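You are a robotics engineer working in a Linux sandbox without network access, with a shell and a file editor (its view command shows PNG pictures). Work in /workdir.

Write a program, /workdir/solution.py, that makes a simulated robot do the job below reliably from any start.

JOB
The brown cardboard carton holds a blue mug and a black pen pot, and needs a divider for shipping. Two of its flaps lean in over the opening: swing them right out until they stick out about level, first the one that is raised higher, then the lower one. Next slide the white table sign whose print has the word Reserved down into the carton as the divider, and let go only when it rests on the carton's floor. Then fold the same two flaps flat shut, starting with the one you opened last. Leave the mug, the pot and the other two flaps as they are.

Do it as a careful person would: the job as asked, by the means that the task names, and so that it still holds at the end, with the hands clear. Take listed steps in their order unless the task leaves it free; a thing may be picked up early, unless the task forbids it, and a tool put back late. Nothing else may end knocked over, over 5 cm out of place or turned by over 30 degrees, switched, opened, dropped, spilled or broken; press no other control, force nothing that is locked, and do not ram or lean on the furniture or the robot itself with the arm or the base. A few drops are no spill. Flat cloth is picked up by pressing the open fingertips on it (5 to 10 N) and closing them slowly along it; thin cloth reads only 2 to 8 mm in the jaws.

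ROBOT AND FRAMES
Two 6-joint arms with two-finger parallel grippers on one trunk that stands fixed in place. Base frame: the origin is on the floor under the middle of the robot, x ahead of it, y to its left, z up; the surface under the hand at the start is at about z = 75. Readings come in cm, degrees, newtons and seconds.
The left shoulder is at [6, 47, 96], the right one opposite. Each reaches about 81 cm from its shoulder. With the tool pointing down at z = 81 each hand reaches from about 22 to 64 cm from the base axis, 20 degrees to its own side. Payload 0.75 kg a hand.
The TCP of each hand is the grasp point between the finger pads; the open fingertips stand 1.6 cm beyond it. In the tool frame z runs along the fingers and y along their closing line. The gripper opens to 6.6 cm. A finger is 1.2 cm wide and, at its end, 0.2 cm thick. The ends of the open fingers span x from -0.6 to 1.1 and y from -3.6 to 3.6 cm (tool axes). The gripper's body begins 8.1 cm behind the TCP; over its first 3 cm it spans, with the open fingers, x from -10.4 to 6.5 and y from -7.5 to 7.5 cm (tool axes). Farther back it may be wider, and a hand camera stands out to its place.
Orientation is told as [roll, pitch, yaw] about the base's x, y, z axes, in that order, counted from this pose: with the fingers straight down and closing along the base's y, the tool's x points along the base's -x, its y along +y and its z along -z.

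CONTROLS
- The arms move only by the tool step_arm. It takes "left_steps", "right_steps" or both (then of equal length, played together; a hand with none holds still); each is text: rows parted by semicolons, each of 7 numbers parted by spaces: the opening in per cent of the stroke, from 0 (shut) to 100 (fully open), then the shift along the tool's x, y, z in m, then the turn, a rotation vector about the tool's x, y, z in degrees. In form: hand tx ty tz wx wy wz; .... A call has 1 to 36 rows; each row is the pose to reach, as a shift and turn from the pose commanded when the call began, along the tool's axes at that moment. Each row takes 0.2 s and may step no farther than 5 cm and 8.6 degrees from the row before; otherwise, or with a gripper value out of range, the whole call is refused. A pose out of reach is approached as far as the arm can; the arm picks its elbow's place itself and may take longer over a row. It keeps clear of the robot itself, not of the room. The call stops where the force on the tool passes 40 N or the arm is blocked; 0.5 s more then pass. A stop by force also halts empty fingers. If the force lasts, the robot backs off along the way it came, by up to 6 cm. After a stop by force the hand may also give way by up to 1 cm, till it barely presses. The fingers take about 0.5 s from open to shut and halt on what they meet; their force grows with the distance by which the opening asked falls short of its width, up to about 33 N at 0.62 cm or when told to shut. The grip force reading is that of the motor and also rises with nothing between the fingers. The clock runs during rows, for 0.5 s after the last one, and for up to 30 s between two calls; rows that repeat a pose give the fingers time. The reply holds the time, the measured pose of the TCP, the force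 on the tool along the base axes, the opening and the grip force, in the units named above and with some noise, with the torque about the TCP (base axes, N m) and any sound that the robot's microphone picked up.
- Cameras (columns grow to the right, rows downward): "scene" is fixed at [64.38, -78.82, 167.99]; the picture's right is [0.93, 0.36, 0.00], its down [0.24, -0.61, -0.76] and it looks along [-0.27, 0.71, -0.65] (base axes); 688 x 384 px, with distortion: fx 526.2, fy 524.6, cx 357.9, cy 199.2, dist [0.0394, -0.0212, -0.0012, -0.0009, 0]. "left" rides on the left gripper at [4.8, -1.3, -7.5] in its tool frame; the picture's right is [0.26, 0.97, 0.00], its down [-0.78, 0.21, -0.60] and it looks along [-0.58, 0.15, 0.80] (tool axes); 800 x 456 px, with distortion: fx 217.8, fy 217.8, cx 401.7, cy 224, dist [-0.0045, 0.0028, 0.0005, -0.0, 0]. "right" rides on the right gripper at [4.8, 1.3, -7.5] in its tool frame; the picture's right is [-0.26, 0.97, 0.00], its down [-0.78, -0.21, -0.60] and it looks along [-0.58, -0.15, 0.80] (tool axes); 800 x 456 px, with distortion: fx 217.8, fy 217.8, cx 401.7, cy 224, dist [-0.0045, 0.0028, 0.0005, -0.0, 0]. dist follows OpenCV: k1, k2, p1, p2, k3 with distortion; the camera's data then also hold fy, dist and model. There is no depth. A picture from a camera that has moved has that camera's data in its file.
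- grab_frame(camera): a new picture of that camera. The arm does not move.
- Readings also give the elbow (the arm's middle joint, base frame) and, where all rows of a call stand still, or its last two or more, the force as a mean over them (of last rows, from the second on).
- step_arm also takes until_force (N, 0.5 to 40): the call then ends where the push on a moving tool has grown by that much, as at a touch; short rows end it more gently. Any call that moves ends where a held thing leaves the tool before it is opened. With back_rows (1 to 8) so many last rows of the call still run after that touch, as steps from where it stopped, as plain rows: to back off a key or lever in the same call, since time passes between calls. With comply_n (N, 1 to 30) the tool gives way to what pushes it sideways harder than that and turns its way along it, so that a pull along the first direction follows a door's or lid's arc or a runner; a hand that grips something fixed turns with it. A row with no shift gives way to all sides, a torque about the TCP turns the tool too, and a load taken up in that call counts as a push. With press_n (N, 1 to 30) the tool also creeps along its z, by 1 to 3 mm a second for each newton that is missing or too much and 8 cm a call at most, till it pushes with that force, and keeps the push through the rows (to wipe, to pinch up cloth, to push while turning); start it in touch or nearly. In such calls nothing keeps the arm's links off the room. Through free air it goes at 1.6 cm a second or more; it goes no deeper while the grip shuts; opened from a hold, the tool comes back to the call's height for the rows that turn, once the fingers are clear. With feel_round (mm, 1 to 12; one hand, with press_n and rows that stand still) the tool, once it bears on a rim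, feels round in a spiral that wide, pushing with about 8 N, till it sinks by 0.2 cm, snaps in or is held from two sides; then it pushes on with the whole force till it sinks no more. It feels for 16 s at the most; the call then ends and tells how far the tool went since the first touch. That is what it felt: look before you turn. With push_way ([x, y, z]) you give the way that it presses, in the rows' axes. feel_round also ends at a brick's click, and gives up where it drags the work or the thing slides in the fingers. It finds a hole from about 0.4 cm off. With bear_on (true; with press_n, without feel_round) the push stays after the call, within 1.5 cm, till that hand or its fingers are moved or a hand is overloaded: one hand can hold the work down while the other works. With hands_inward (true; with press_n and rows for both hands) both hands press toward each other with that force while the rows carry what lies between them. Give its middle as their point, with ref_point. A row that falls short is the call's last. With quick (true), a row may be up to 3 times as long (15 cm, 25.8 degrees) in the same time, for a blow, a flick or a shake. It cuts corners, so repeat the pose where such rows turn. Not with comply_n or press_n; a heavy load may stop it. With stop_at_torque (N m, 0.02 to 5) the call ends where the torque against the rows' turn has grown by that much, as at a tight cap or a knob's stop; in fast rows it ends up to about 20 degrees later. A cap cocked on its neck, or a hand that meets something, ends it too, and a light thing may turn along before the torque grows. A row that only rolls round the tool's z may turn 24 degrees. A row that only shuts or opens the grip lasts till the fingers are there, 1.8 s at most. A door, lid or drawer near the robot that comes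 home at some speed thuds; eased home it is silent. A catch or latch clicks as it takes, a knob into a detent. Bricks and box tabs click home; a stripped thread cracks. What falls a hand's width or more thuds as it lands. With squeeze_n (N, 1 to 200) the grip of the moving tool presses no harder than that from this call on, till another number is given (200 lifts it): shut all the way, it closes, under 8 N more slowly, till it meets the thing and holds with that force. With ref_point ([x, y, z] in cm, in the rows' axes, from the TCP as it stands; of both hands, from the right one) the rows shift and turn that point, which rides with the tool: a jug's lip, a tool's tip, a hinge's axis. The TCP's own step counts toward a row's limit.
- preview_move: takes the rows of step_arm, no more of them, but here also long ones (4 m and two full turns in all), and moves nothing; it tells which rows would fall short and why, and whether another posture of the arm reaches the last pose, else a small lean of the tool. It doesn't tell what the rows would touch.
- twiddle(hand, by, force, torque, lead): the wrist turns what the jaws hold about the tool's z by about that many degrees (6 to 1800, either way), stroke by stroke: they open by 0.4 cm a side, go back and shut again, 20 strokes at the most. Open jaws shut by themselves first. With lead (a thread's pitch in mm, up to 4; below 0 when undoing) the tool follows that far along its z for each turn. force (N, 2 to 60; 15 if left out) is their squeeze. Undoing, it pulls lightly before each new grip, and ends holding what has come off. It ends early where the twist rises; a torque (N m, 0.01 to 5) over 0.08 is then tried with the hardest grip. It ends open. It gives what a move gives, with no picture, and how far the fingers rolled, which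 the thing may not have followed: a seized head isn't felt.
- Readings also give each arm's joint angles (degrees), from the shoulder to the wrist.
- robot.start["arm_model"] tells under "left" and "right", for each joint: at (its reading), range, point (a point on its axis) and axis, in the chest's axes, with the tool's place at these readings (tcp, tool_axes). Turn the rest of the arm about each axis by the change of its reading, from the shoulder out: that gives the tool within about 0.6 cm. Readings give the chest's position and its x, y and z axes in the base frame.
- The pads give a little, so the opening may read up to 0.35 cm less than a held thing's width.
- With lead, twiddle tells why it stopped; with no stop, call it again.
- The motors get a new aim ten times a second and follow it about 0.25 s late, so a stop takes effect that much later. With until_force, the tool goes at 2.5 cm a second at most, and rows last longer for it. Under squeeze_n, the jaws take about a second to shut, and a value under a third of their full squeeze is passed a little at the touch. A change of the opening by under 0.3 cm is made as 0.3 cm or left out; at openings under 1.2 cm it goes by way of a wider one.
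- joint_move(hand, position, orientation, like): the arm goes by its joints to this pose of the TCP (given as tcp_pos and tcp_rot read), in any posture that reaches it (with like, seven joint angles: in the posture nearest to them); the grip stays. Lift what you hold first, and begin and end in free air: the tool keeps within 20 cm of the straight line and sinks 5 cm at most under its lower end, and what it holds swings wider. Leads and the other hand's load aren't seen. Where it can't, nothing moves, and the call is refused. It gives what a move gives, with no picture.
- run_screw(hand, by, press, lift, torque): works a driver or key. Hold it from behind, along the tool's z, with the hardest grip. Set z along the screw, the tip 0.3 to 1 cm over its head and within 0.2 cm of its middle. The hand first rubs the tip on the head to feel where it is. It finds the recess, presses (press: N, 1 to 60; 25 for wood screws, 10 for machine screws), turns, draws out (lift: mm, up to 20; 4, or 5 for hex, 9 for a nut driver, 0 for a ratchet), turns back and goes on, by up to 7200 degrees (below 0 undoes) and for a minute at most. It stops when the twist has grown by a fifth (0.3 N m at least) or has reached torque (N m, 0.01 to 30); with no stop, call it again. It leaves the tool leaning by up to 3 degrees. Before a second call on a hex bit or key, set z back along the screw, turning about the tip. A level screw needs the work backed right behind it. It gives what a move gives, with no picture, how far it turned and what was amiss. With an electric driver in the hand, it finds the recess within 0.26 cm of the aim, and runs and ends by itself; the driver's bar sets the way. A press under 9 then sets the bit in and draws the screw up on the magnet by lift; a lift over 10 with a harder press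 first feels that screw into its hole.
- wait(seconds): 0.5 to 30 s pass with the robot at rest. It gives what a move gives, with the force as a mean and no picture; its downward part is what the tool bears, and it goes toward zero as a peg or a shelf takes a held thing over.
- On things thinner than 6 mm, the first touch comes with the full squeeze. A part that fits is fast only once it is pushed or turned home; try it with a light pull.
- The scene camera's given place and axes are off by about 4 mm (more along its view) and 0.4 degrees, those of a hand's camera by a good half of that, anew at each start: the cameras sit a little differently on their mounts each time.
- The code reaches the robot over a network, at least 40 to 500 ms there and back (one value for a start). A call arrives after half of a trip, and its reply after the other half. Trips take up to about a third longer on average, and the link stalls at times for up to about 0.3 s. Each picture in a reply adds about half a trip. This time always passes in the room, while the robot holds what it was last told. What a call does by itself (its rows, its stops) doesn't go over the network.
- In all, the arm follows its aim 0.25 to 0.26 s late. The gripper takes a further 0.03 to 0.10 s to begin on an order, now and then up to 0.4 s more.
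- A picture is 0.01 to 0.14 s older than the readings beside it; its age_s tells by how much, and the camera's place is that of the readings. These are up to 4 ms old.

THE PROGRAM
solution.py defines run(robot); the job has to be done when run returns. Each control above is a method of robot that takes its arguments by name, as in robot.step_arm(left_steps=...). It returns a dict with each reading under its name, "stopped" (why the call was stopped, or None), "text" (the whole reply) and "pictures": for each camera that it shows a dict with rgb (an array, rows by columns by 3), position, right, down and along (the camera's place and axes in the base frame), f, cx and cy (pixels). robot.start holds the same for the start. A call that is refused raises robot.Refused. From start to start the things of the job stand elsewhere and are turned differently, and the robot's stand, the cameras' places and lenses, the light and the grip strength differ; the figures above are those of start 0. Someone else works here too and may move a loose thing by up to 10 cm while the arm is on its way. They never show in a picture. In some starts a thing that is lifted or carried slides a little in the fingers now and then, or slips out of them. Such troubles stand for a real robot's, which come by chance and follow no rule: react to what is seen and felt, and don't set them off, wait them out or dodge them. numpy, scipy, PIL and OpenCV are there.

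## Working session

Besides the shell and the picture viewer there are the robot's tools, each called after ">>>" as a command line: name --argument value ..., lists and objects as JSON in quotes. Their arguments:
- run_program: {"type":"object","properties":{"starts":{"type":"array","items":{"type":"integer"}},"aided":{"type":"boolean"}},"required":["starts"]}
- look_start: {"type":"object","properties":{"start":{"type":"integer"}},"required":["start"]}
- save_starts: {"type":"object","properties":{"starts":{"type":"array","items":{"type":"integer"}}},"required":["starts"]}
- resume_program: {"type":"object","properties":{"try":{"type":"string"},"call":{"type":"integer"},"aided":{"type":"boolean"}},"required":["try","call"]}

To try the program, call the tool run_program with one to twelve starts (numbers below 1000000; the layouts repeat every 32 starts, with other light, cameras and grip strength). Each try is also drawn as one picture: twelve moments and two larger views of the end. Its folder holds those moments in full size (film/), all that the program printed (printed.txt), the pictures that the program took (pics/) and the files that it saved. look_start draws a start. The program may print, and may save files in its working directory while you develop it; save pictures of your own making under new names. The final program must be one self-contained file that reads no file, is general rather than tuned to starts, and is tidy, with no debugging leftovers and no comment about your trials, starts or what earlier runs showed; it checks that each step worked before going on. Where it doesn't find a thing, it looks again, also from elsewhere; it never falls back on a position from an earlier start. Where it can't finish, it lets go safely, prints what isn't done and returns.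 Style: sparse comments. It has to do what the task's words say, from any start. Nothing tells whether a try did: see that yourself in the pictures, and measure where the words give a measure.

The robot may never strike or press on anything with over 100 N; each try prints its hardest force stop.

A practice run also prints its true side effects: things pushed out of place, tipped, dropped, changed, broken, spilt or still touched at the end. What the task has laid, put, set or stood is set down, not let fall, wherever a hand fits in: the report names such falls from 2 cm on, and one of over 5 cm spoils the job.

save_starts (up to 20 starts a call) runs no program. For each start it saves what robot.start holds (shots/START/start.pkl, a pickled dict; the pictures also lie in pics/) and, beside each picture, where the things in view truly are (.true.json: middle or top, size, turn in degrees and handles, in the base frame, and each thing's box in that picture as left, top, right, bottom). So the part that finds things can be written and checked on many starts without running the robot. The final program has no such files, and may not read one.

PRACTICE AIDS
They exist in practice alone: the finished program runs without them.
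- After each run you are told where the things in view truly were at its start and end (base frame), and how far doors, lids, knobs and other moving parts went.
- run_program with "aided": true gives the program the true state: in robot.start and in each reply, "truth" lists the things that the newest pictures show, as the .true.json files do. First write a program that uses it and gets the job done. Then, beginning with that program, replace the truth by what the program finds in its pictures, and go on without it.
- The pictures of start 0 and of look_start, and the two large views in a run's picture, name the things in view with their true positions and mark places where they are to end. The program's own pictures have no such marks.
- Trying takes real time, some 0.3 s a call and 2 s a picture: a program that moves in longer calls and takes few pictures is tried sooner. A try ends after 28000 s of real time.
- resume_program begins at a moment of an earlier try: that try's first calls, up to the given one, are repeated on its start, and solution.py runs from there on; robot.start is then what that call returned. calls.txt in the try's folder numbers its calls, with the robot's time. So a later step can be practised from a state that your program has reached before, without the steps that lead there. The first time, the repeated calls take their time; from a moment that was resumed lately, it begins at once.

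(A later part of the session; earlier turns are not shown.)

>>> run_program --starts '[1]' --aided true

```text
start 1: the program ran to its end; ended at 417 s after 154 calls; force stops 0; side effects: none; picture: runs/009_start1/film.png
truly, at the start (base frame, cm): carton near flap middle [40.9, -12.2, 94.0], turned to -35.1 degrees (shut -90.0, open 104.0); carton far flap middle [57.0, -21.8, 91.9], turned to -60.2 degrees (shut -90.0, open 72.0); table sign middle [52.6, 21.8, 80.4], turned 14.0 degrees; carton wall flap middle [42.3, -30.0, 96.6], turned to 3.0 degrees (shut -90.0, open 3.0); pen pot middle [44.9, -25.7, 80.3], turned -121.0 degrees; open carton middle [49.8, -17.5, 82.0], turned -121.0 degrees; mug middle [56.2, -10.3, 80.1], turned -31.0 degrees; carton room flap middle [59.6, -1.0, 85.0], turned to 128.2 degrees (shut -90.0, open 128.0); place card middle [35.0, -47.1, 75.1], turned -85.0 degrees
truly, at the end (base frame, cm): carton near flap middle [43.4, -13.7, 88.5], turned to -90.0 degrees (shut -90.0, open 104.0); carton far flap middle [56.3, -21.3, 88.5], turned to -90.0 degrees (shut -90.0, open 72.0); table sign middle [50.5, -17.4, 80.8], turned 152.0 degrees; carton wall flap middle [42.4, -30.0, 96.6], turned to 3.1 degrees (shut -90.0, open 3.0); place card middle [35.0, -47.1, 75.1], turned -85.0 degrees
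truly, parts that move: carton near flap turns from -90 (shut) to 104 (open) degrees: -35.1 at the start, -90 to 104.5 on the way, -90 at the end; carton far flap turns from -90 (shut) to 72 (open) degrees: -60.2 at the start, -90 to 74 on the way, -90 at the end; carton wall flap turns from -90 (shut) to 3 (open) degrees: 3 at the start, 3 to 3.1 on the way, 3.1 at the end; carton room flap turns from -90 (shut) to 128 (open) degrees: 128.2 at the start, 128.2 to 128.9 on the way, 128.9 at the end; left cable flap turns from 0 (shut) to 100 (open) degrees: -0 at the start, -0 to -0 on the way, -0 at the end
4] true [104.1, 68.6, 3.0] dS [ 1.  -0.2  0.4] yaw -1 tilt 1/0 [110s]
 103  283s track_carton() True C [ 50.4 -17.7 238.9 104.9  67.9   3.2 127.7] dC [ 0.6 -0.2 -0.4] true [104.1, 68.6, 3.0] dS [ 1.  -0.2  0.4] yaw -1 tilt 1/0 [0s]
down 1.0 [-0.1  0.2  1. ] [1.6 1.1 4.5]
down 0.5 [-0.2  0.2  0.4] [2.5 1.4 4.2]
down 0.0 [-0.2  0.1 -0.1] [1.5 1.8 5.3]
down -0.5 [-0.1  0.2 -0.4] [2.2 3.2 8.2]
down -1.0 [ 0.1  0.2 -0.5] [3.1 1.2 9.4]
down -1.5 [ 0.2  0.2 -0.7] [ 4.8  3.1 13.4]
down -2.0 [ 0.3  0.3 -0.7] [ 4.4  2.5 17.5]
 114  303s insert()  C [ 50.4 -17.7 238.9 104.9  67.9   3.2 127.7] dC [ 0.6 -0.2 -0.4] true [104.2, 68.7, 3.0] dS [-0.3 -0.5  0. ] yaw -2 tilt 0/0 [31s]
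 118  310s track_carton() True C [ 50.4 -17.4 238.8 105.3  68.6   3.6 127.9] dC [ 0.6  0.1 -0.6] true [104.2, 68.7, 3.0] dS [-0.3 -0.5  0. ] yaw -2 tilt 0/0 [0s]
        plan_swing cost 3.1 right finger 0 to 15
 121  329s track_carton() True C [ 50.4 -17.7 238.9 105.1  67.9   3.3 127.9] dC [ 0.6 -0.2 -0.4] true [104.2, 68.7, 3.0] dS [-0.3 -0.5  0. ] yaw -2 tilt 0/0 [0s]
 124  335s stroke(1, -92) right C [ 50.4 -17.4 238.8 105.3  15.3   3.6 127.9] dC [ 0.6  0.1 -0.6] true [104.3, 15.3, 3.0] dS [-0.3 -0.5  0. ] yaw -2 tilt 0/0 [37s]
 128  342s track_carton(1,) True C [ 50.7 -17.7 238.8 104.2  15.1   3.3 127.9] dC [ 0.9 -0.2 -0.5] true [104.3, 15.3, 3.0] dS [-0.3 -0.5  0. ] yaw -2 tilt 0/0 [2s]
        plan_swing cost 0.9 right finger 1 to -92
 133  356s track_carton() True C [ 50.7 -17.9 238.9 103.6  14.9   3.3 127.7] dC [ 0.9 -0.4 -0.4] true [104.3, 15.3, 3.0] dS [-0.3 -0.5  0. ] yaw -2 tilt 0/0 [0s]
 137  368s stroke(1, -92) right C [ 50.7 -17.7 238.8 104.2 -90.    3.3 127.9] dC [ 0.9 -0.2 -0.5] true [104.5, -90.0, 3.1] dS [-0.3 -0.5  0. ] yaw -2 tilt 0/0 [33s]
 141  374s track_carton(1,) True C [ 50.7 -17.7 238.7 104.6 -89.7   3.3 128.1] dC [ 0.9 -0.2 -0.6] true [104.5, -90.0, 3.1] dS [-0.3 -0.5  0. ] yaw -2 tilt 0/0 [2s]
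        plan_swing cost 1.1 right finger 1 to -92
 146  393s track_carton() True C [ 50.6 -17.8 238.9 104.3 -89.7   3.3 128.1] dC [ 0.8 -0.3 -0.4] true [104.5, -90.0, 3.1] dS [-0.3 -0.5  0. ] yaw -2 tilt 0/0 [0s]
  !! call 148 step_arm ['heard: thud']
 149  404s stroke(0, -92) right C [ 50.7 -17.7 238.7 -90.  -89.7   3.3 128.1] dC [ 0.9 -0.2 -0.6] true [-90.0, -90.0, 3.1] dS [-0.3 -0.5  0. ] yaw -2 tilt 0/0 [35s]
 153  410s track_carton(0,) True C [ 50.6 -17.8 238.8 -88.6 -89.8   3.3 128.2] dC [ 0.8 -0.3 -0.5] true [-90.0, -90.0, 3.1] dS [-0.3 -0.5  0. ] yaw -2 tilt 0/0 [2s]
```

```bash
cd /workdir && wc -l dev/p*.py dev/dbg.py && cat build.sh t.sh && cat dev/p1_math.py dev/p2_world.py
```

```text
  111 dev/p1_math.py
  165 dev/p2_world.py
  237 dev/p3_plan.py
  304 dev/p4_see.py
  126 dev/p5_move.py
  363 dev/p6_job.py
   69 dev/dbg.py
 1375 total
#!/bin/bash
cd /workdir
python3 - "$@" <<'P'
import sys
parts=[open('dev/%s.py'%n).read().rstrip('\n')+'\n' for n in 'p1_math p2_world p3_plan p4_see p5_move p6_job'.split()]
s='\n\n'.join(parts)
open('dev/all.py','w').write(s)
if 'final' not in sys.argv: s+=open('dev/dbg.py').read()
open('solution.py','w').write(s)
P
python3 -m pyflakes dev/all.py 2>/dev/null; python3 -c "import ast;ast.parse(open('solution.py').read())"
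#!/bin/bash
cd /workdir; cat dev/p1_math.py dev/p2_world.py dev/p3_plan.py dev/p4_see.py dev/p5_move.py dev/p6_job.py dev/util.py dev/$1.py > /tmp/t_$1.py; python3 /tmp/t_$1.py "${@:2}"
"""Open a carton's two leaning flaps, stand the Reserved sign in it as a divider, and shut them again.

Lengths are in cm and angles in degrees. A pose is a 4 x 4 matrix in the base frame.
"""
import cv2
import numpy as np
from PIL import Image, ImageDraw, ImageFont
from scipy.optimize import least_squares
from scipy.spatial.transform import Rotation

TABLE = 75.0
UP = np.array([0.0, 0.0, 1.0])


class Trouble(Exception):
    """A step could not be done."""


class Setback(Trouble):
    """Something went amiss that another look and another attempt may put right."""


# ---------------------------------------------------------------- geometry

def spin(axis, angle):
    """Poses turned about the x, y or z axis (0, 1, 2)."""
    a = np.radians(angle)
    i, j = (axis + 1) % 3, (axis + 2) % 3
    T = np.broadcast_to(np.eye(4), np.shape(a) + (4, 4)).copy()
    T[..., i, i] = T[..., j, j] = np.cos(a)
    T[..., j, i] = np.sin(a)
    T[..., i, j] = -T[..., j, i]
    return T


def shift(x=0.0, y=0.0, z=0.0):
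    v = np.stack(np.broadcast_arrays(x, y, z), -1)
    T = np.broadcast_to(np.eye(4), v.shape[:-1] + (4, 4)).copy()
    T[..., :3, 3] = v
    return T


def twist(v):
    """Pose from a shift and a rotation vector."""
    T = shift(*v[:3])
    T[:3, :3] = Rotation.from_rotvec(v[3:], degrees=True).as_matrix()
    return T


def untwist(T):
    return np.r_[T[:3, 3], Rotation.from_matrix(T[:3, :3]).as_rotvec(degrees=True)]


def inv(T):
    out = np.array(T)
    out[..., :3, :3] = np.swapaxes(T[..., :3, :3], -1, -2)
    out[..., :3, 3] = -(out[..., :3, :3] @ T[..., :3, 3:])[..., 0]
    return out


def carry(T, points):
    return points @ np.swapaxes(T[..., :3, :3], -1, -2) + T[..., None, :3, 3]


def apart(A, B):
    """Distance and angle between two poses."""
    v = untwist(inv(A) @ B)
    return np.linalg.norm(v[:3]), np.linalg.norm(v[3:])


def lack(value, wanted):
    return np.maximum(wanted - value, 0.0)


def block(lo, hi, T=np.eye(4), padding=0.0):
    """A solid: the inverse of its middle's pose, its half sizes and a rounded padding."""
    lo, hi = np.minimum(lo, hi), np.maximum(lo, hi)
    return inv(T @ shift(*(lo + hi) / 2)).astype(np.float32), ((hi - lo) / 2).astype(np.float32), float(padding)


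def distance(points, solids):
    """Distance from points to the nearest solid, negative inside."""
    flat = np.ascontiguousarray(points.reshape(-1, 3).T, np.float32)
    best = np.full(flat.shape[1], 99.0, np.float32)
    for T, half, padding in solids:
        d = np.abs(T[:3, :3] @ flat + T[:3, 3:]) - half[:, None]
        inside = np.minimum(np.maximum(np.maximum(d[0], d[1]), d[2]), 0)
        d = np.maximum(d, 0) ** 2
        best = np.minimum(best, np.sqrt(d[0] + d[1] + d[2]) + inside - padding)
    return best.reshape(points.shape[:-1])


def minimise(cost, lo, hi, size=100, rounds=60, seeds=(), seed=0):
    """Differential evolution; cost takes one candidate a row."""
    rng = np.random.default_rng(seed)
    lo, hi = np.asarray(lo, float), np.asarray(hi, float)
    X = np.vstack([np.reshape(seeds, (-1, len(lo))), rng.uniform(lo, hi, (size, len(lo)))])
    C = cost(X)
    keep = np.argsort(C)[:size]
    X, C = X[keep], C[keep]
    for _ in range(rounds):
        elite = X[np.argsort(C)[rng.integers(size // 6, size=size)]]
        a, b = rng.integers(size, size=(2, size))
        trial = X + rng.uniform(0.35, 0.9, (size, 1)) * (elite - X + X[a] - X[b])
        trial = np.clip(np.where(rng.random(X.shape) < 0.9, trial, X), lo, hi)
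        tried = cost(trial)
        better = tried < C
        X[better], C[better] = trial[better], tried[better]
    return X[C.argmin()], C.min()


# ---------------------------------------------------------------- the things

class Carton:
    """Its y runs across the two side flaps (0, 1), its x to the upright (2) and the hanging (3) end flap.

    A flap's angle is 0 upright, 90 level outward and -90 shut.
    """
    HALF_X, HALF_Y, HEIGHT, FLOOR, CARD = 14.3, 14.5, 14.0, 0.4, 0.3
    # per flap: way out, hinge's distance from the middle, hinge's height, half width, length
    FLAPS = [(-90, 14.4, 13.5, 13.9, 13.7), (90, 14.4, 13.5, 13.9, 13.7),
             (0, 14.2, 14.0, 14.5, 15.2), (180, 14.1, 14.0, 14.5, 12.9)]

    def __init__(self, x, y, yaw, *angles):
        self.state = np.array([x, y, yaw, *angles], float)
        self.pose = shift(x, y, TABLE) @ spin(2, yaw)
        self.angles = self.state[3:]

    def with_flap(self, i, angle):
        state = self.state.copy()
        state[3 + i] = angle
        return Carton(*state)

    def flap(self, i, angle=None):
        """Flap's frame: x is the way it opens, y its hinge, z runs to its free edge."""
        way, out, high = self.FLAPS[i][:3]
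        return self.pose @ spin(2, way) @ shift(out, 0, high) @ spin(1, self.angles[i] if angle is None else angle)

    def flap_solid(self, i):
        half, length = self.FLAPS[i][3:]
        return block([-self.CARD / 2, -half, 0], [self.CARD / 2, half, length], self.flap(i))

    def faces(self, without=None):
        """Flaps and walls, each flat along its own x."""
        out = [self.flap_solid(i) for i in range(4) if i != without]
        for way, far, high, half, _ in self.FLAPS:
            out.append(block([far - self.CARD / 2, -half - 0.2, 0], [far + self.CARD / 2, half + 0.2, high],
                             self.pose @ spin(2, way)))
        return out

    def solids(self, without=None):
        out = self.faces(without)
        out.append(block([5.5, -3.5, 0], [13.5, 3.5, 10.2], self.pose))
        out.append(block([-5.6, -3.5, 0], [-13.5, 3.5, 10.0], self.pose))
        out.append(block([-8.8, 0, 0], [-10.2, 7.8, 9.0], self.pose))
        return out


class Sign:
    """Its frame lies in the middle of its foot: x runs along it, z up."""
    HALF, FOOT, HEIGHT = 10.0, 2.5, 10.8
    BANDS = (0.6, 1.6, 9.0, 10.6)
    BALLS = np.array([[x, y, z, 0.3] for x in (-9.8, -5, 0, 5, 9.8)
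                      for y, z in ((-2.3, 0.2), (2.3, 0.2), (0, 3.5), (0, 7), (0, 10.6))])

    @classmethod
    def solids(cls, T):
        return [block([-cls.HALF, -0.3, 0], [cls.HALF, 0.3, cls.HEIGHT], T),
                block([-cls.HALF, -cls.FOOT, 0], [cls.HALF, cls.FOOT, 0.4], T)]

    @classmethod
    def grip(cls, along, depth, slant, turned):
        """Tool pose in the sign's frame for a grip on its top edge."""
        return shift(along, 0, cls.HEIGHT - depth) @ spin(1, slant + 180) @ spin(2, 180.0 * np.round(turned))


class Desk:
    """Two screens stand along the desk's middle; the frame lies under the round shelf between them."""
    SCREENS, TOP, RAIL, SHELF, RADIUS, HALF = [(50.5, 124), (-13.5, -86)], 33.0, 12.5, 14.5, 9.3, 60.0

    def __init__(self, x, y, yaw):
        self.pose = shift(x, y, TABLE) @ spin(2, yaw)

    def faces(self):
        return [block([-1, a, self.RAIL], [1, b, self.TOP], self.pose) for a, b in self.SCREENS]

    def solids(self):
        out = [block([-2.5, a - 4 * np.sign(a), 0], [2.5, b, self.TOP], self.pose) for a, b in self.SCREENS]
        out += [block([-9, -5, 12], [9, 5, 20], self.pose @ spin(2, turn)) for turn in (0, 45, 90, 135)]
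        return out + [block([-2, 6, 0], [2, 11, 12], self.pose), block([-self.HALF - 30, -200, -9], [self.HALF, 200, 0], self.pose)]


STAND = [block([-25, -62, 70], [18, 62, 84]), block([-24, -4, 80], [-17, 4, 190]),
         block([-10, 39, 80], [13, 55, 93]), block([-10, -39, 80], [13, -55, 93])]


# ---------------------------------------------------------------- the arms

class Arm:
    """Kinematics and shape of one arm. A joint vector holds the six moving joints."""
    CROOK, OPEN = 11.23, 6.6
    # balls (x, y, z, radius) in the tool frame
    FINGER = np.array([[0.2, 0.2, 1.1, 0.55], [0.1, 0.55, -0.4, 1.0], [-0.8, 0.9, -2.2, 1.1], [0.8, 0.9, -2.2, 1.1],
                       [-1.4, 1.45, -4.3, 1.45], [1.4, 1.45, -4.3, 1.45]])
    BODY = np.array([[0, y, -8.4, 2.3] for y in (-6, -3, 0, 3, 6)] + [
        [5.0, 0, -7.7, 2.0], [-8.6, 0, -11, 3.3], [-4.5, 0, -12, 2.2], [-1, 0, -11.5, 3.2],
        [0, 0, -15.5, 3.2], [0, 0, -20, 3.8]])

    def __init__(self, start, side):
        model = start['arm_model'][side]
        points = np.array(model['point'] + [model['tcp']]) @ np.array(start['chest axes']) + start['chest position']
        self.side = side
        self.mirror = -1.0 if side == 'left' else 1.0
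        self.shoulder = points[1]
        self.upper, self.fore, self.hand = np.linalg.norm(np.diff(points[[1, 3, 5, 7]], axis=0), axis=1)
        self.lo, self.hi = np.array(model['range'])[[0, 1, 3, 4, 5, 6]].T + [[8], [-8]]
        # one branch only: elbow up, wrist bent and away from its singular pose
        self.lo[2], self.hi[2], self.lo[4], self.hi[4] = self.CROOK + 12, 155, 12, 120

    def links(self, q):
        """Tool poses, elbows and wrists."""
        q, m = np.asarray(q, float), self.mirror
        base = shift(*self.shoulder) @ spin(2, m * q[..., 0])
        elbow = base @ spin(1, q[..., 1] + self.CROOK - 90) @ shift(self.upper)
        wrist = elbow @ spin(1, q[..., 2] - self.CROOK) @ shift(self.fore)
        tool = wrist @ spin(0, m * q[..., 3]) @ spin(1, q[..., 4]) @ spin(0, m * q[..., 5])
        return tool @ (shift(self.hand) @ spin(1, 90)), elbow[..., :3, 3], wrist[..., :3, 3]

    def tool(self, q):
        return self.links(q)[0]

    def solve(self, T):
        """Joints for tool poses, and the reach left over."""
        v = T[..., :3, 3] - self.hand * T[..., :3, 2] - self.shoulder
        d, a, b = np.linalg.norm(v, axis=-1), self.upper, self.fore
        bend = np.arccos(np.clip((d * d - a * a - b * b) / (2 * a * b), -1, 1))
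        yaw = np.arctan2(v[..., 1], v[..., 0])
        rise = np.arcsin(v[..., 2] / d) + np.arctan2(b * np.sin(bend), a + b * np.cos(bend))
        W = spin(1, np.degrees(rise - bend)) @ spin(2, -np.degrees(yaw)) @ T @ spin(1, -90)
        q = np.stack([self.mirror * yaw, np.pi / 2 - rise, bend,
                      self.mirror * np.arctan2(W[..., 1, 0], -W[..., 2, 0]),
                      np.arccos(np.clip(W[..., 0, 0], -1, 1)),
                      self.mirror * np.arctan2(W[..., 0, 1], W[..., 0, 2])], -1)
        return np.degrees(q) + [0, -self.CROOK, self.CROOK, 0, 0, 0], a + b - d

    def stretch(self, q):
        """How far the wrist is out from the upright axis through the shoulder."""
        return self.upper * np.sin(np.radians(q[..., 1] + self.CROOK)) + self.fore * np.sin(np.radians(q[..., 1] + q[..., 2]))

    def strain(self, q, spare=9.0):
        """Penalty for poses near the ends of the reach or of a joint's range."""
        beyond = (lack(q, self.lo + [6, 6, -99, 6, 6, 6]) + lack(self.hi - 6, q)).sum(-1)
        return (0.3 * lack(spare, 3.0) ** 2 + 40 * lack(spare, 0.8) + 0.05 * beyond ** 2
                + 0.3 * lack(self.stretch(q), 14) ** 2)

    def shape(self, width=0.0, held=None):
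        """Balls that make up the hand, with the sign if it is held at that pose in the tool frame."""
        balls = [(self.FINGER + [0, width / 2, 0, 0]) * [1, s, 1, 1] for s in (1, -1)] + [self.BODY]
        if held is not None:
            balls.append(np.c_[carry(held, Sign.BALLS[:, :3]), Sign.BALLS[:, 3]])
        return np.vstack(balls)

    def balls(self, q, shape):
        """Middles and radii of balls that cover the hand and the links."""
        T, elbow, wrist = self.links(q)
        part = np.linspace(0, 0.83, 6)[:, None]
        fore = elbow[..., None, :] + part * (wrist - elbow)[..., None, :]
        upper = self.shoulder + part[3:] * (elbow - self.shoulder)[..., None, :]
        radii = np.r_[shape[:, 3], 4.5, 3.5, 3.2, 3.2, 4.0, 4.0, 3.5, 3.5, 3.5]
        return np.concatenate([carry(T, shape[:, :3]), fore, upper], -2), radii

    def clearance(self, q, shape, solids):
        middles, radii = self.balls(q, shape)
        return (distance(middles, solids) - radii).min(-1)
```

```bash
cd /workdir && cat dev/p3_plan.py
```

```text
# ---------------------------------------------------------------- planning

def crowding(gap, wanted=3.5):
    return 0.4 * lack(gap, wanted) ** 2 + 15 * lack(gap, 1.3)


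def plan_stroke(arm, finger, carton, i, goal, room, seed=0):
    """Joint path along which the hand swings flap i to the goal angle, and its cost.

    Finger 0 pushes with the shut hand, 1 or -1 with that finger of the open hand. The fingertip stays
    well inside the flap's edges; where, and how the tool leans, varies smoothly over the swing.
    The first and last poses stand off from the flap.
    """
    half, length = Carton.FLAPS[i][3:]
    begin = carton.angles[i]
    way = np.sign(goal - begin)
    shape, solids = arm.shape(Arm.OPEN * abs(finger)), carton.solids(without=i) + room
    slab = [block([-0.15, -half, 0], [0.15, half, length])]
    tip = np.array([0.2, finger * Arm.OPEN / 2, 1.6])
    ridges = np.array([[x, y, -6.1] for x in (-2.8, 2.6) for y in ((0.4 * finger, 2.6 * finger) if finger else (-2.6, 2.6))])
    pushing = np.r_[[finger >= 0] * 6, [finger <= 0] * 6, [False] * (len(shape) - 3)]

    def poses(X, steps):
        t = np.linspace(0, 1, steps)[:, None]
        flap = carton.flap(i, begin + t[:, 0] * (goal - begin))
        knots = np.hstack([(1 - t) ** 2, 2 * t * (1 - t), t ** 2]) @ X.reshape(-1, 3, 5)
        along, radius, lean, sway, roll = np.moveaxis(knots, -1, 0)
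        at = (flap @ shift(0, along, radius))[..., :3, 3]
        heading = np.degrees(np.arctan2(at[..., 1] - arm.shoulder[1], at[..., 0] - arm.shoulder[0]))
        T = spin(2, heading) @ spin(1, -lean) @ spin(0, sway) @ spin(1, 180) @ spin(2, roll)
        x, y, z = np.moveaxis(ridges @ np.swapaxes(T[..., :3, :3], -1, -2) @ flap[:, :3, :3], -1, 0)

        def overlap(grown):
            side = (half + grown - np.sign(y) * along[..., None]) / (np.abs(y) + 1e-6)
            end = (length + grown - radius[..., None]) / np.maximum(z, 1e-6)
            return np.maximum(way * x * np.minimum(np.minimum(side, end), 1), 0).max(-1)

        T[..., :3, 3] = at - T[..., :3, :3] @ tip - way * (overlap(0) + 0.15)[..., None] * flap[:, :3, 0]
        order = np.r_[0, :steps, steps - 1]
        T, flap = T[:, order], flap[order]
        for end in (0, -1):
            T[:, end, :3, 3] -= way * 2.2 * flap[end, :3, 0]
        return T, flap, radius, (overlap(0.5) - overlap(-1.5)) / 2

    def cost(X):
        T, flap, radius, slope = poses(X, 4 + int(abs(goal - begin) / 18))
        q, spare = arm.solve(T)
        middles, radii = arm.balls(q, shape)
        others = (distance(middles, solids) - radii).min(-1)
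        own = distance(carry(inv(flap), middles), slab) - radii
        each = arm.strain(q, spare) + crowding(others) + crowding(own[..., ~pushing].min(-1), 2.6)
        touch = 2 * lack(0.3, slope) ** 2 + 20 * lack(1.3, slope) + 0.04 * lack(radius, 10) ** 2
        return (each.mean(-1) + each.max(-1) + touch.mean(-1) + touch.max(-1) + 0.1 * lack(radius[:, -1], 10) ** 2
                + lack(own[:, 0, pushing].min(-1), 1.8) ** 2 + 2e-4 * (np.diff(q, axis=1) ** 2).sum((1, 2)))

    lo, hi = [-half + 2.5, 5, -45, -90, -180], [half - 2.5, length - 2.5, 100, 90, 180]
    steady = np.tile(np.random.default_rng(seed).uniform(lo, hi, (1500, 5)), 3)
    best, least = minimise(cost, lo * 3, hi * 3, 80, 70, steady, seed)
    return arm.solve(poses(best[None], 25)[0][0])[0], least


def plan_swing(arms, carton, i, goal, room):
    """The longest good stroke toward the goal: arm, finger, joint path and the angle it ends at."""
    begin, found = carton.angles[i], []
    parts = max(1, min(6, round(abs(goal - begin) / 25)))
    for share in np.arange(parts, 0, -1) / parts:
        end = begin + share * (goal - begin)
        middle = carton.flap(i, (begin + end) / 2)[:3, 3]
        for finger in (0, 1, -1):
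            for arm in sorted(arms, key=lambda arm: np.linalg.norm(middle - arm.shoulder)):
                if np.linalg.norm(middle - arm.shoulder) > 88:
                    continue
                path, cost = plan_stroke(arm, finger, carton, i, end, room)
                found.append((cost + 0.3 * abs(finger) + 3 * (1 - share) + (share < 1), arm, finger, path, end))
                best = min(found, key=lambda option: option[0])
                if best[0] < 1.2 + 3 * (1 - share) + (share < 1):
                    return best
    if not found:
        raise Trouble('the flap is out of reach')
    return best


def plan_transit(arm, a, b, shape, solids, seed=0):
    """Joint path from a to b that keeps clear of the solids, and the clearance along it."""
    t = (1 - np.cos(np.linspace(0, np.pi, 32)))[:, None] / 2
    bulge = np.hstack([6.75 * t * (1 - t) ** 2, 6.75 * t * t * (1 - t), np.sqrt(t) * (1 - t) ** 4, np.sqrt(1 - t) * t ** 4])
    lo, hi = np.minimum(arm.lo, np.minimum(a, b)), np.maximum(arm.hi, np.maximum(a, b))

    def paths(X):
        return np.clip(a + t * (b - a) + bulge @ X.reshape(-1, 4, 6), lo, hi)

    def cost(X):
        q = paths(X)
        middles, radii = arm.balls(q, shape)
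        gap = (distance(middles, solids) - radii).min(-1)
        steps = np.linalg.norm(np.diff(middles[:, :, 0], axis=1), axis=-1)
        near = crowding(gap[:, 1:-1] - 0.15 * steps[:, 1:], 5.0) + 0.5 * lack(arm.stretch(q[:, 1:-1]), 13) ** 2
        return near.mean(-1) + 0.3 * near.max(-1) + 0.01 * steps.sum(-1) + 2e-4 * (np.diff(q, axis=1) ** 2).sum((1, 2))

    span = np.tile([40, 50, 50, 50, 50, 40], 4)
    rng = np.random.default_rng(seed)
    seeds = np.vstack([np.zeros(24), rng.uniform(-1, 1, (200, 24)) * span * rng.uniform(0, 0.7, (200, 1))])
    best, _ = minimise(cost, -span, span, 50, 45, seeds, seed)
    path = paths(best[None])[0]
    return path, arm.clearance(path, shape, solids)


def plan_look(arm, points, far, facing, faces, solids, earlier=(), seed=0):
    """Joints from which the hand's camera sees the points past its fingers, and a cost.

    The camera should be about that far away, roughly along the facing direction or its opposite,
    and apart from its earlier places.
    """
    shape, middle = arm.shape(), points.mean(0)

    def cost(q):
        T = arm.tool(q)
        camera = T @ arm.mount
        eye = camera[:, :3, 3]
        x, y, z = np.moveaxis(carry(inv(camera), points), -1, 0)
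        x, y = x / np.maximum(z, 1), y / np.maximum(z, 1)
        out = np.minimum(4 * (lack(1.3, np.abs(x)) + lack(y, -0.9) + lack(-0.3, y)), 1) + 0.1 * np.abs(y + 0.6)
        out = np.maximum(np.minimum(out, 2), ~in_sight(points, eye[:, None], faces))
        away = np.linalg.norm(eye - middle, axis=1)
        total = (5 * out.mean(1) + 3 * np.log(away / far) ** 2 + 8 * lack(np.abs((eye - middle) @ facing) / away, 0.75) ** 2
                 + arm.strain(q, arm.solve(T)[1] - 2) + crowding(arm.clearance(q, shape, solids), 7.0)
                 + 2e-5 * ((q - arm.goal) ** 2).sum(1))
        return total + sum(1.5 * lack(np.linalg.norm(eye - place, axis=1) / far, 0.6) for place in earlier)

    lo, hi = np.maximum(arm.lo, [-70, -80, 0, -95, 25, -180]), np.minimum(arm.hi, [100, 90, 180, 95, 180, 180])
    return minimise(cost, lo, hi, 60, 50, np.random.default_rng(seed).uniform(lo, hi, (3000, 6)), seed)


def pose_cost(arm, T, shape, solids):
    q, spare = arm.solve(T)
    return arm.strain(q, spare) + crowding(arm.clearance(q, shape, solids), 3.0)


def hand_gap(A, a, B, b):
    """Least gap between two sets of balls carried by the poses A and B."""
    between = carry(A, a[:, :3])[..., :, None, :] - carry(B, b[:, :3])[..., None, :, :]
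    return (np.linalg.norm(between, axis=-1) - a[:, 3, None] - b[:, 3]).min((-1, -2))


def places(carton, count):
    """Poses for the sign between the mug and the pot, with a cost for being off the ideal."""
    rng = np.random.default_rng(0)
    off = rng.uniform(-1, 1, (count, 4)) * np.linspace(0, 1, count)[:, None] ** 0.5 * [1.5, 2.0, 20, 9]
    off = np.vstack([off, off])
    T = (carton.pose @ shift(off[:, 0], off[:, 1], Carton.FLOOR + Sign.FOOT * np.sin(np.radians(np.abs(off[:, 3]))))
         @ spin(2, off[:, 2] + np.repeat([90, -90], count)) @ spin(0, off[:, 3]))
    gap = (distance(carry(T, Sign.BALLS[:, :3]), carton.solids()) - Sign.BALLS[:, 3]).min(-1)
    return T, ((off / [1.2, 1.5, 9, 3.5]) ** 2).sum(-1) + 2 * lack(gap, 2.6) ** 2


def place_costs(arm, grips, carton, room, count):
    """For each grip, the best place for the sign and its cost."""
    T, off = places(carton, count)
    tools = T @ grips[:, None]
    cost = off + sum(arm.strain(*arm.solve(shift(0, 0, up) @ tools)) for up in (-0.5, 3))
    good = cost < cost.min(1, keepdims=True) + 12
    good &= cost < cost.min() + 60
    cost[~good] = 1e3
    q = arm.solve(tools[good])[0]
    cost[good] += crowding(arm.clearance(q, arm.shape(2.0), carton.solids() + room), 3.0)
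    return T[cost.argmin(1)], cost.min(1)


def way_out(sign, carton):
    """The short level shift after which the sign can be lifted past the flaps."""
    heading, far = np.meshgrid(np.radians(np.arange(0, 360, 15)), np.arange(0, 22, 1.5))
    moves = np.stack([far * np.cos(heading), far * np.sin(heading), 0 * far], -1).reshape(-1, 1, 1, 3)
    points, solids = carry(sign, Sign.BALLS[:, :3]), carton.solids()
    sliding = distance(points + moves * np.linspace(0, 1, 6)[:, None, None], solids).min(-1)
    rising = distance(points + moves + UP * np.arange(0, 16, 2)[:, None, None], solids).min((1, 2))
    cost = 0.1 * far.ravel() + lack(rising, 3.0) ** 2 + 3 * lack(sliding.min(1), min(sliding[0, 0], 2.0))
    return shift(*moves[cost.argmin(), 0, 0])


def all_grips(arm):
    """Grips on the sign's top edge, and what speaks against each."""
    along, depth, slant, turned = np.reshape(np.meshgrid(
        np.linspace(-8, 8, 9), [2.0, 3.2], np.linspace(-50, 50, 11), [0, 1]), (4, -1))
    grips = Sign.grip(along, depth, slant, turned)
    gap = (distance(carry(grips, Arm.BODY[:, :3]), Sign.solids(np.eye(4))) - Arm.BODY[:, 3]).min(-1)
    cost = (along / 6) ** 2 + (slant / 45) ** 2 + 0.3 * (3.2 - depth) + 2 * lack(gap, 1.8) ** 2
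    return grips[gap > 0.8], cost[gap > 0.8]


def pick_costs(arm, grips, sign, carton, room):
    out, solids, shape = way_out(sign, carton), carton.solids() + room, arm.shape(Arm.OPEN)
    tools = sign @ grips
    return (pose_cost(arm, tools, shape, solids) + pose_cost(arm, tools @ shift(0, 0, -6), shape, solids)
            + arm.strain(*arm.solve(shift(0, 0, 3) @ out @ tools)))


def plan_sign(arms, sign, carton, room):
    """Which arm picks the sign up and by which grip, and which one sets it down."""
    grips, own = all_grips(arms[0])
    pick = [own + pick_costs(arm, grips, sign, carton, room) for arm in arms]
    place = [place_costs(arm, grips, carton, room, 120)[1] for arm in arms]
    gap = np.array([hand_gap(grip, arms[0].shape(), grips, arms[0].shape(Arm.OPEN)) for grip in grips])
    options = []
    for a, arm in enumerate(arms):
        direct = pick[a] + place[a]
        options.append((direct.min(), arm, grips[direct.argmin()], arm, None))
        passed = 4 + pick[a][:, None] + own + place[1 - a] + crowding(gap, 4.0)
        first, second = np.unravel_index(passed.argmin(), passed.shape)
        options.append((passed.min(), arm, grips[first], arms[1 - a], grips[second]))
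    return min(options, key=lambda option: option[0])


def plan_handover(giver, held, taker, grip, solids):
    """Pose of the sign at which both hands reach their grips, and its cost."""
    holding, opened = giver.shape(0, held), taker.shape(Arm.OPEN)

    def pose(X):
        return shift(*X[:, :3].T) @ spin(2, X[:, 3]) @ spin(1, X[:, 4]) @ spin(0, X[:, 5])

    def cost(X):
        T = pose(X)
        total = ((X[:, 4:] / [25, 12]) ** 2).sum(-1) + 0.03 * (X[:, 2] - TABLE)
        clouds = []
        for arm, tool, shape in ((giver, T @ inv(held), holding), (taker, T @ grip, opened),
                                 (taker, T @ grip @ shift(0, 0, -7), opened)):
            q, spare = arm.solve(tool)
            middles, radii = arm.balls(q, shape)
            total += arm.strain(q, spare - 2) + crowding((distance(middles, solids) - radii).min(-1), 5.0)
            clouds.append((middles[:, -9:], radii[-9:]))
        (a, ra), (b, rb) = clouds[:2]
        return total + crowding((np.linalg.norm(a[:, :, None] - b[:, None], axis=-1) - ra[:, None] - rb).min((1, 2)), 6)

    lo, hi = [22, -30, TABLE + 4, -200, -40, -30], [60, 30, 125, 200, 40, 30]
    best, least = minimise(cost, lo, hi, 100, 50, np.random.default_rng(0).uniform(lo, hi, (1500, 6)))
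    return pose(best[None])[0], least
```

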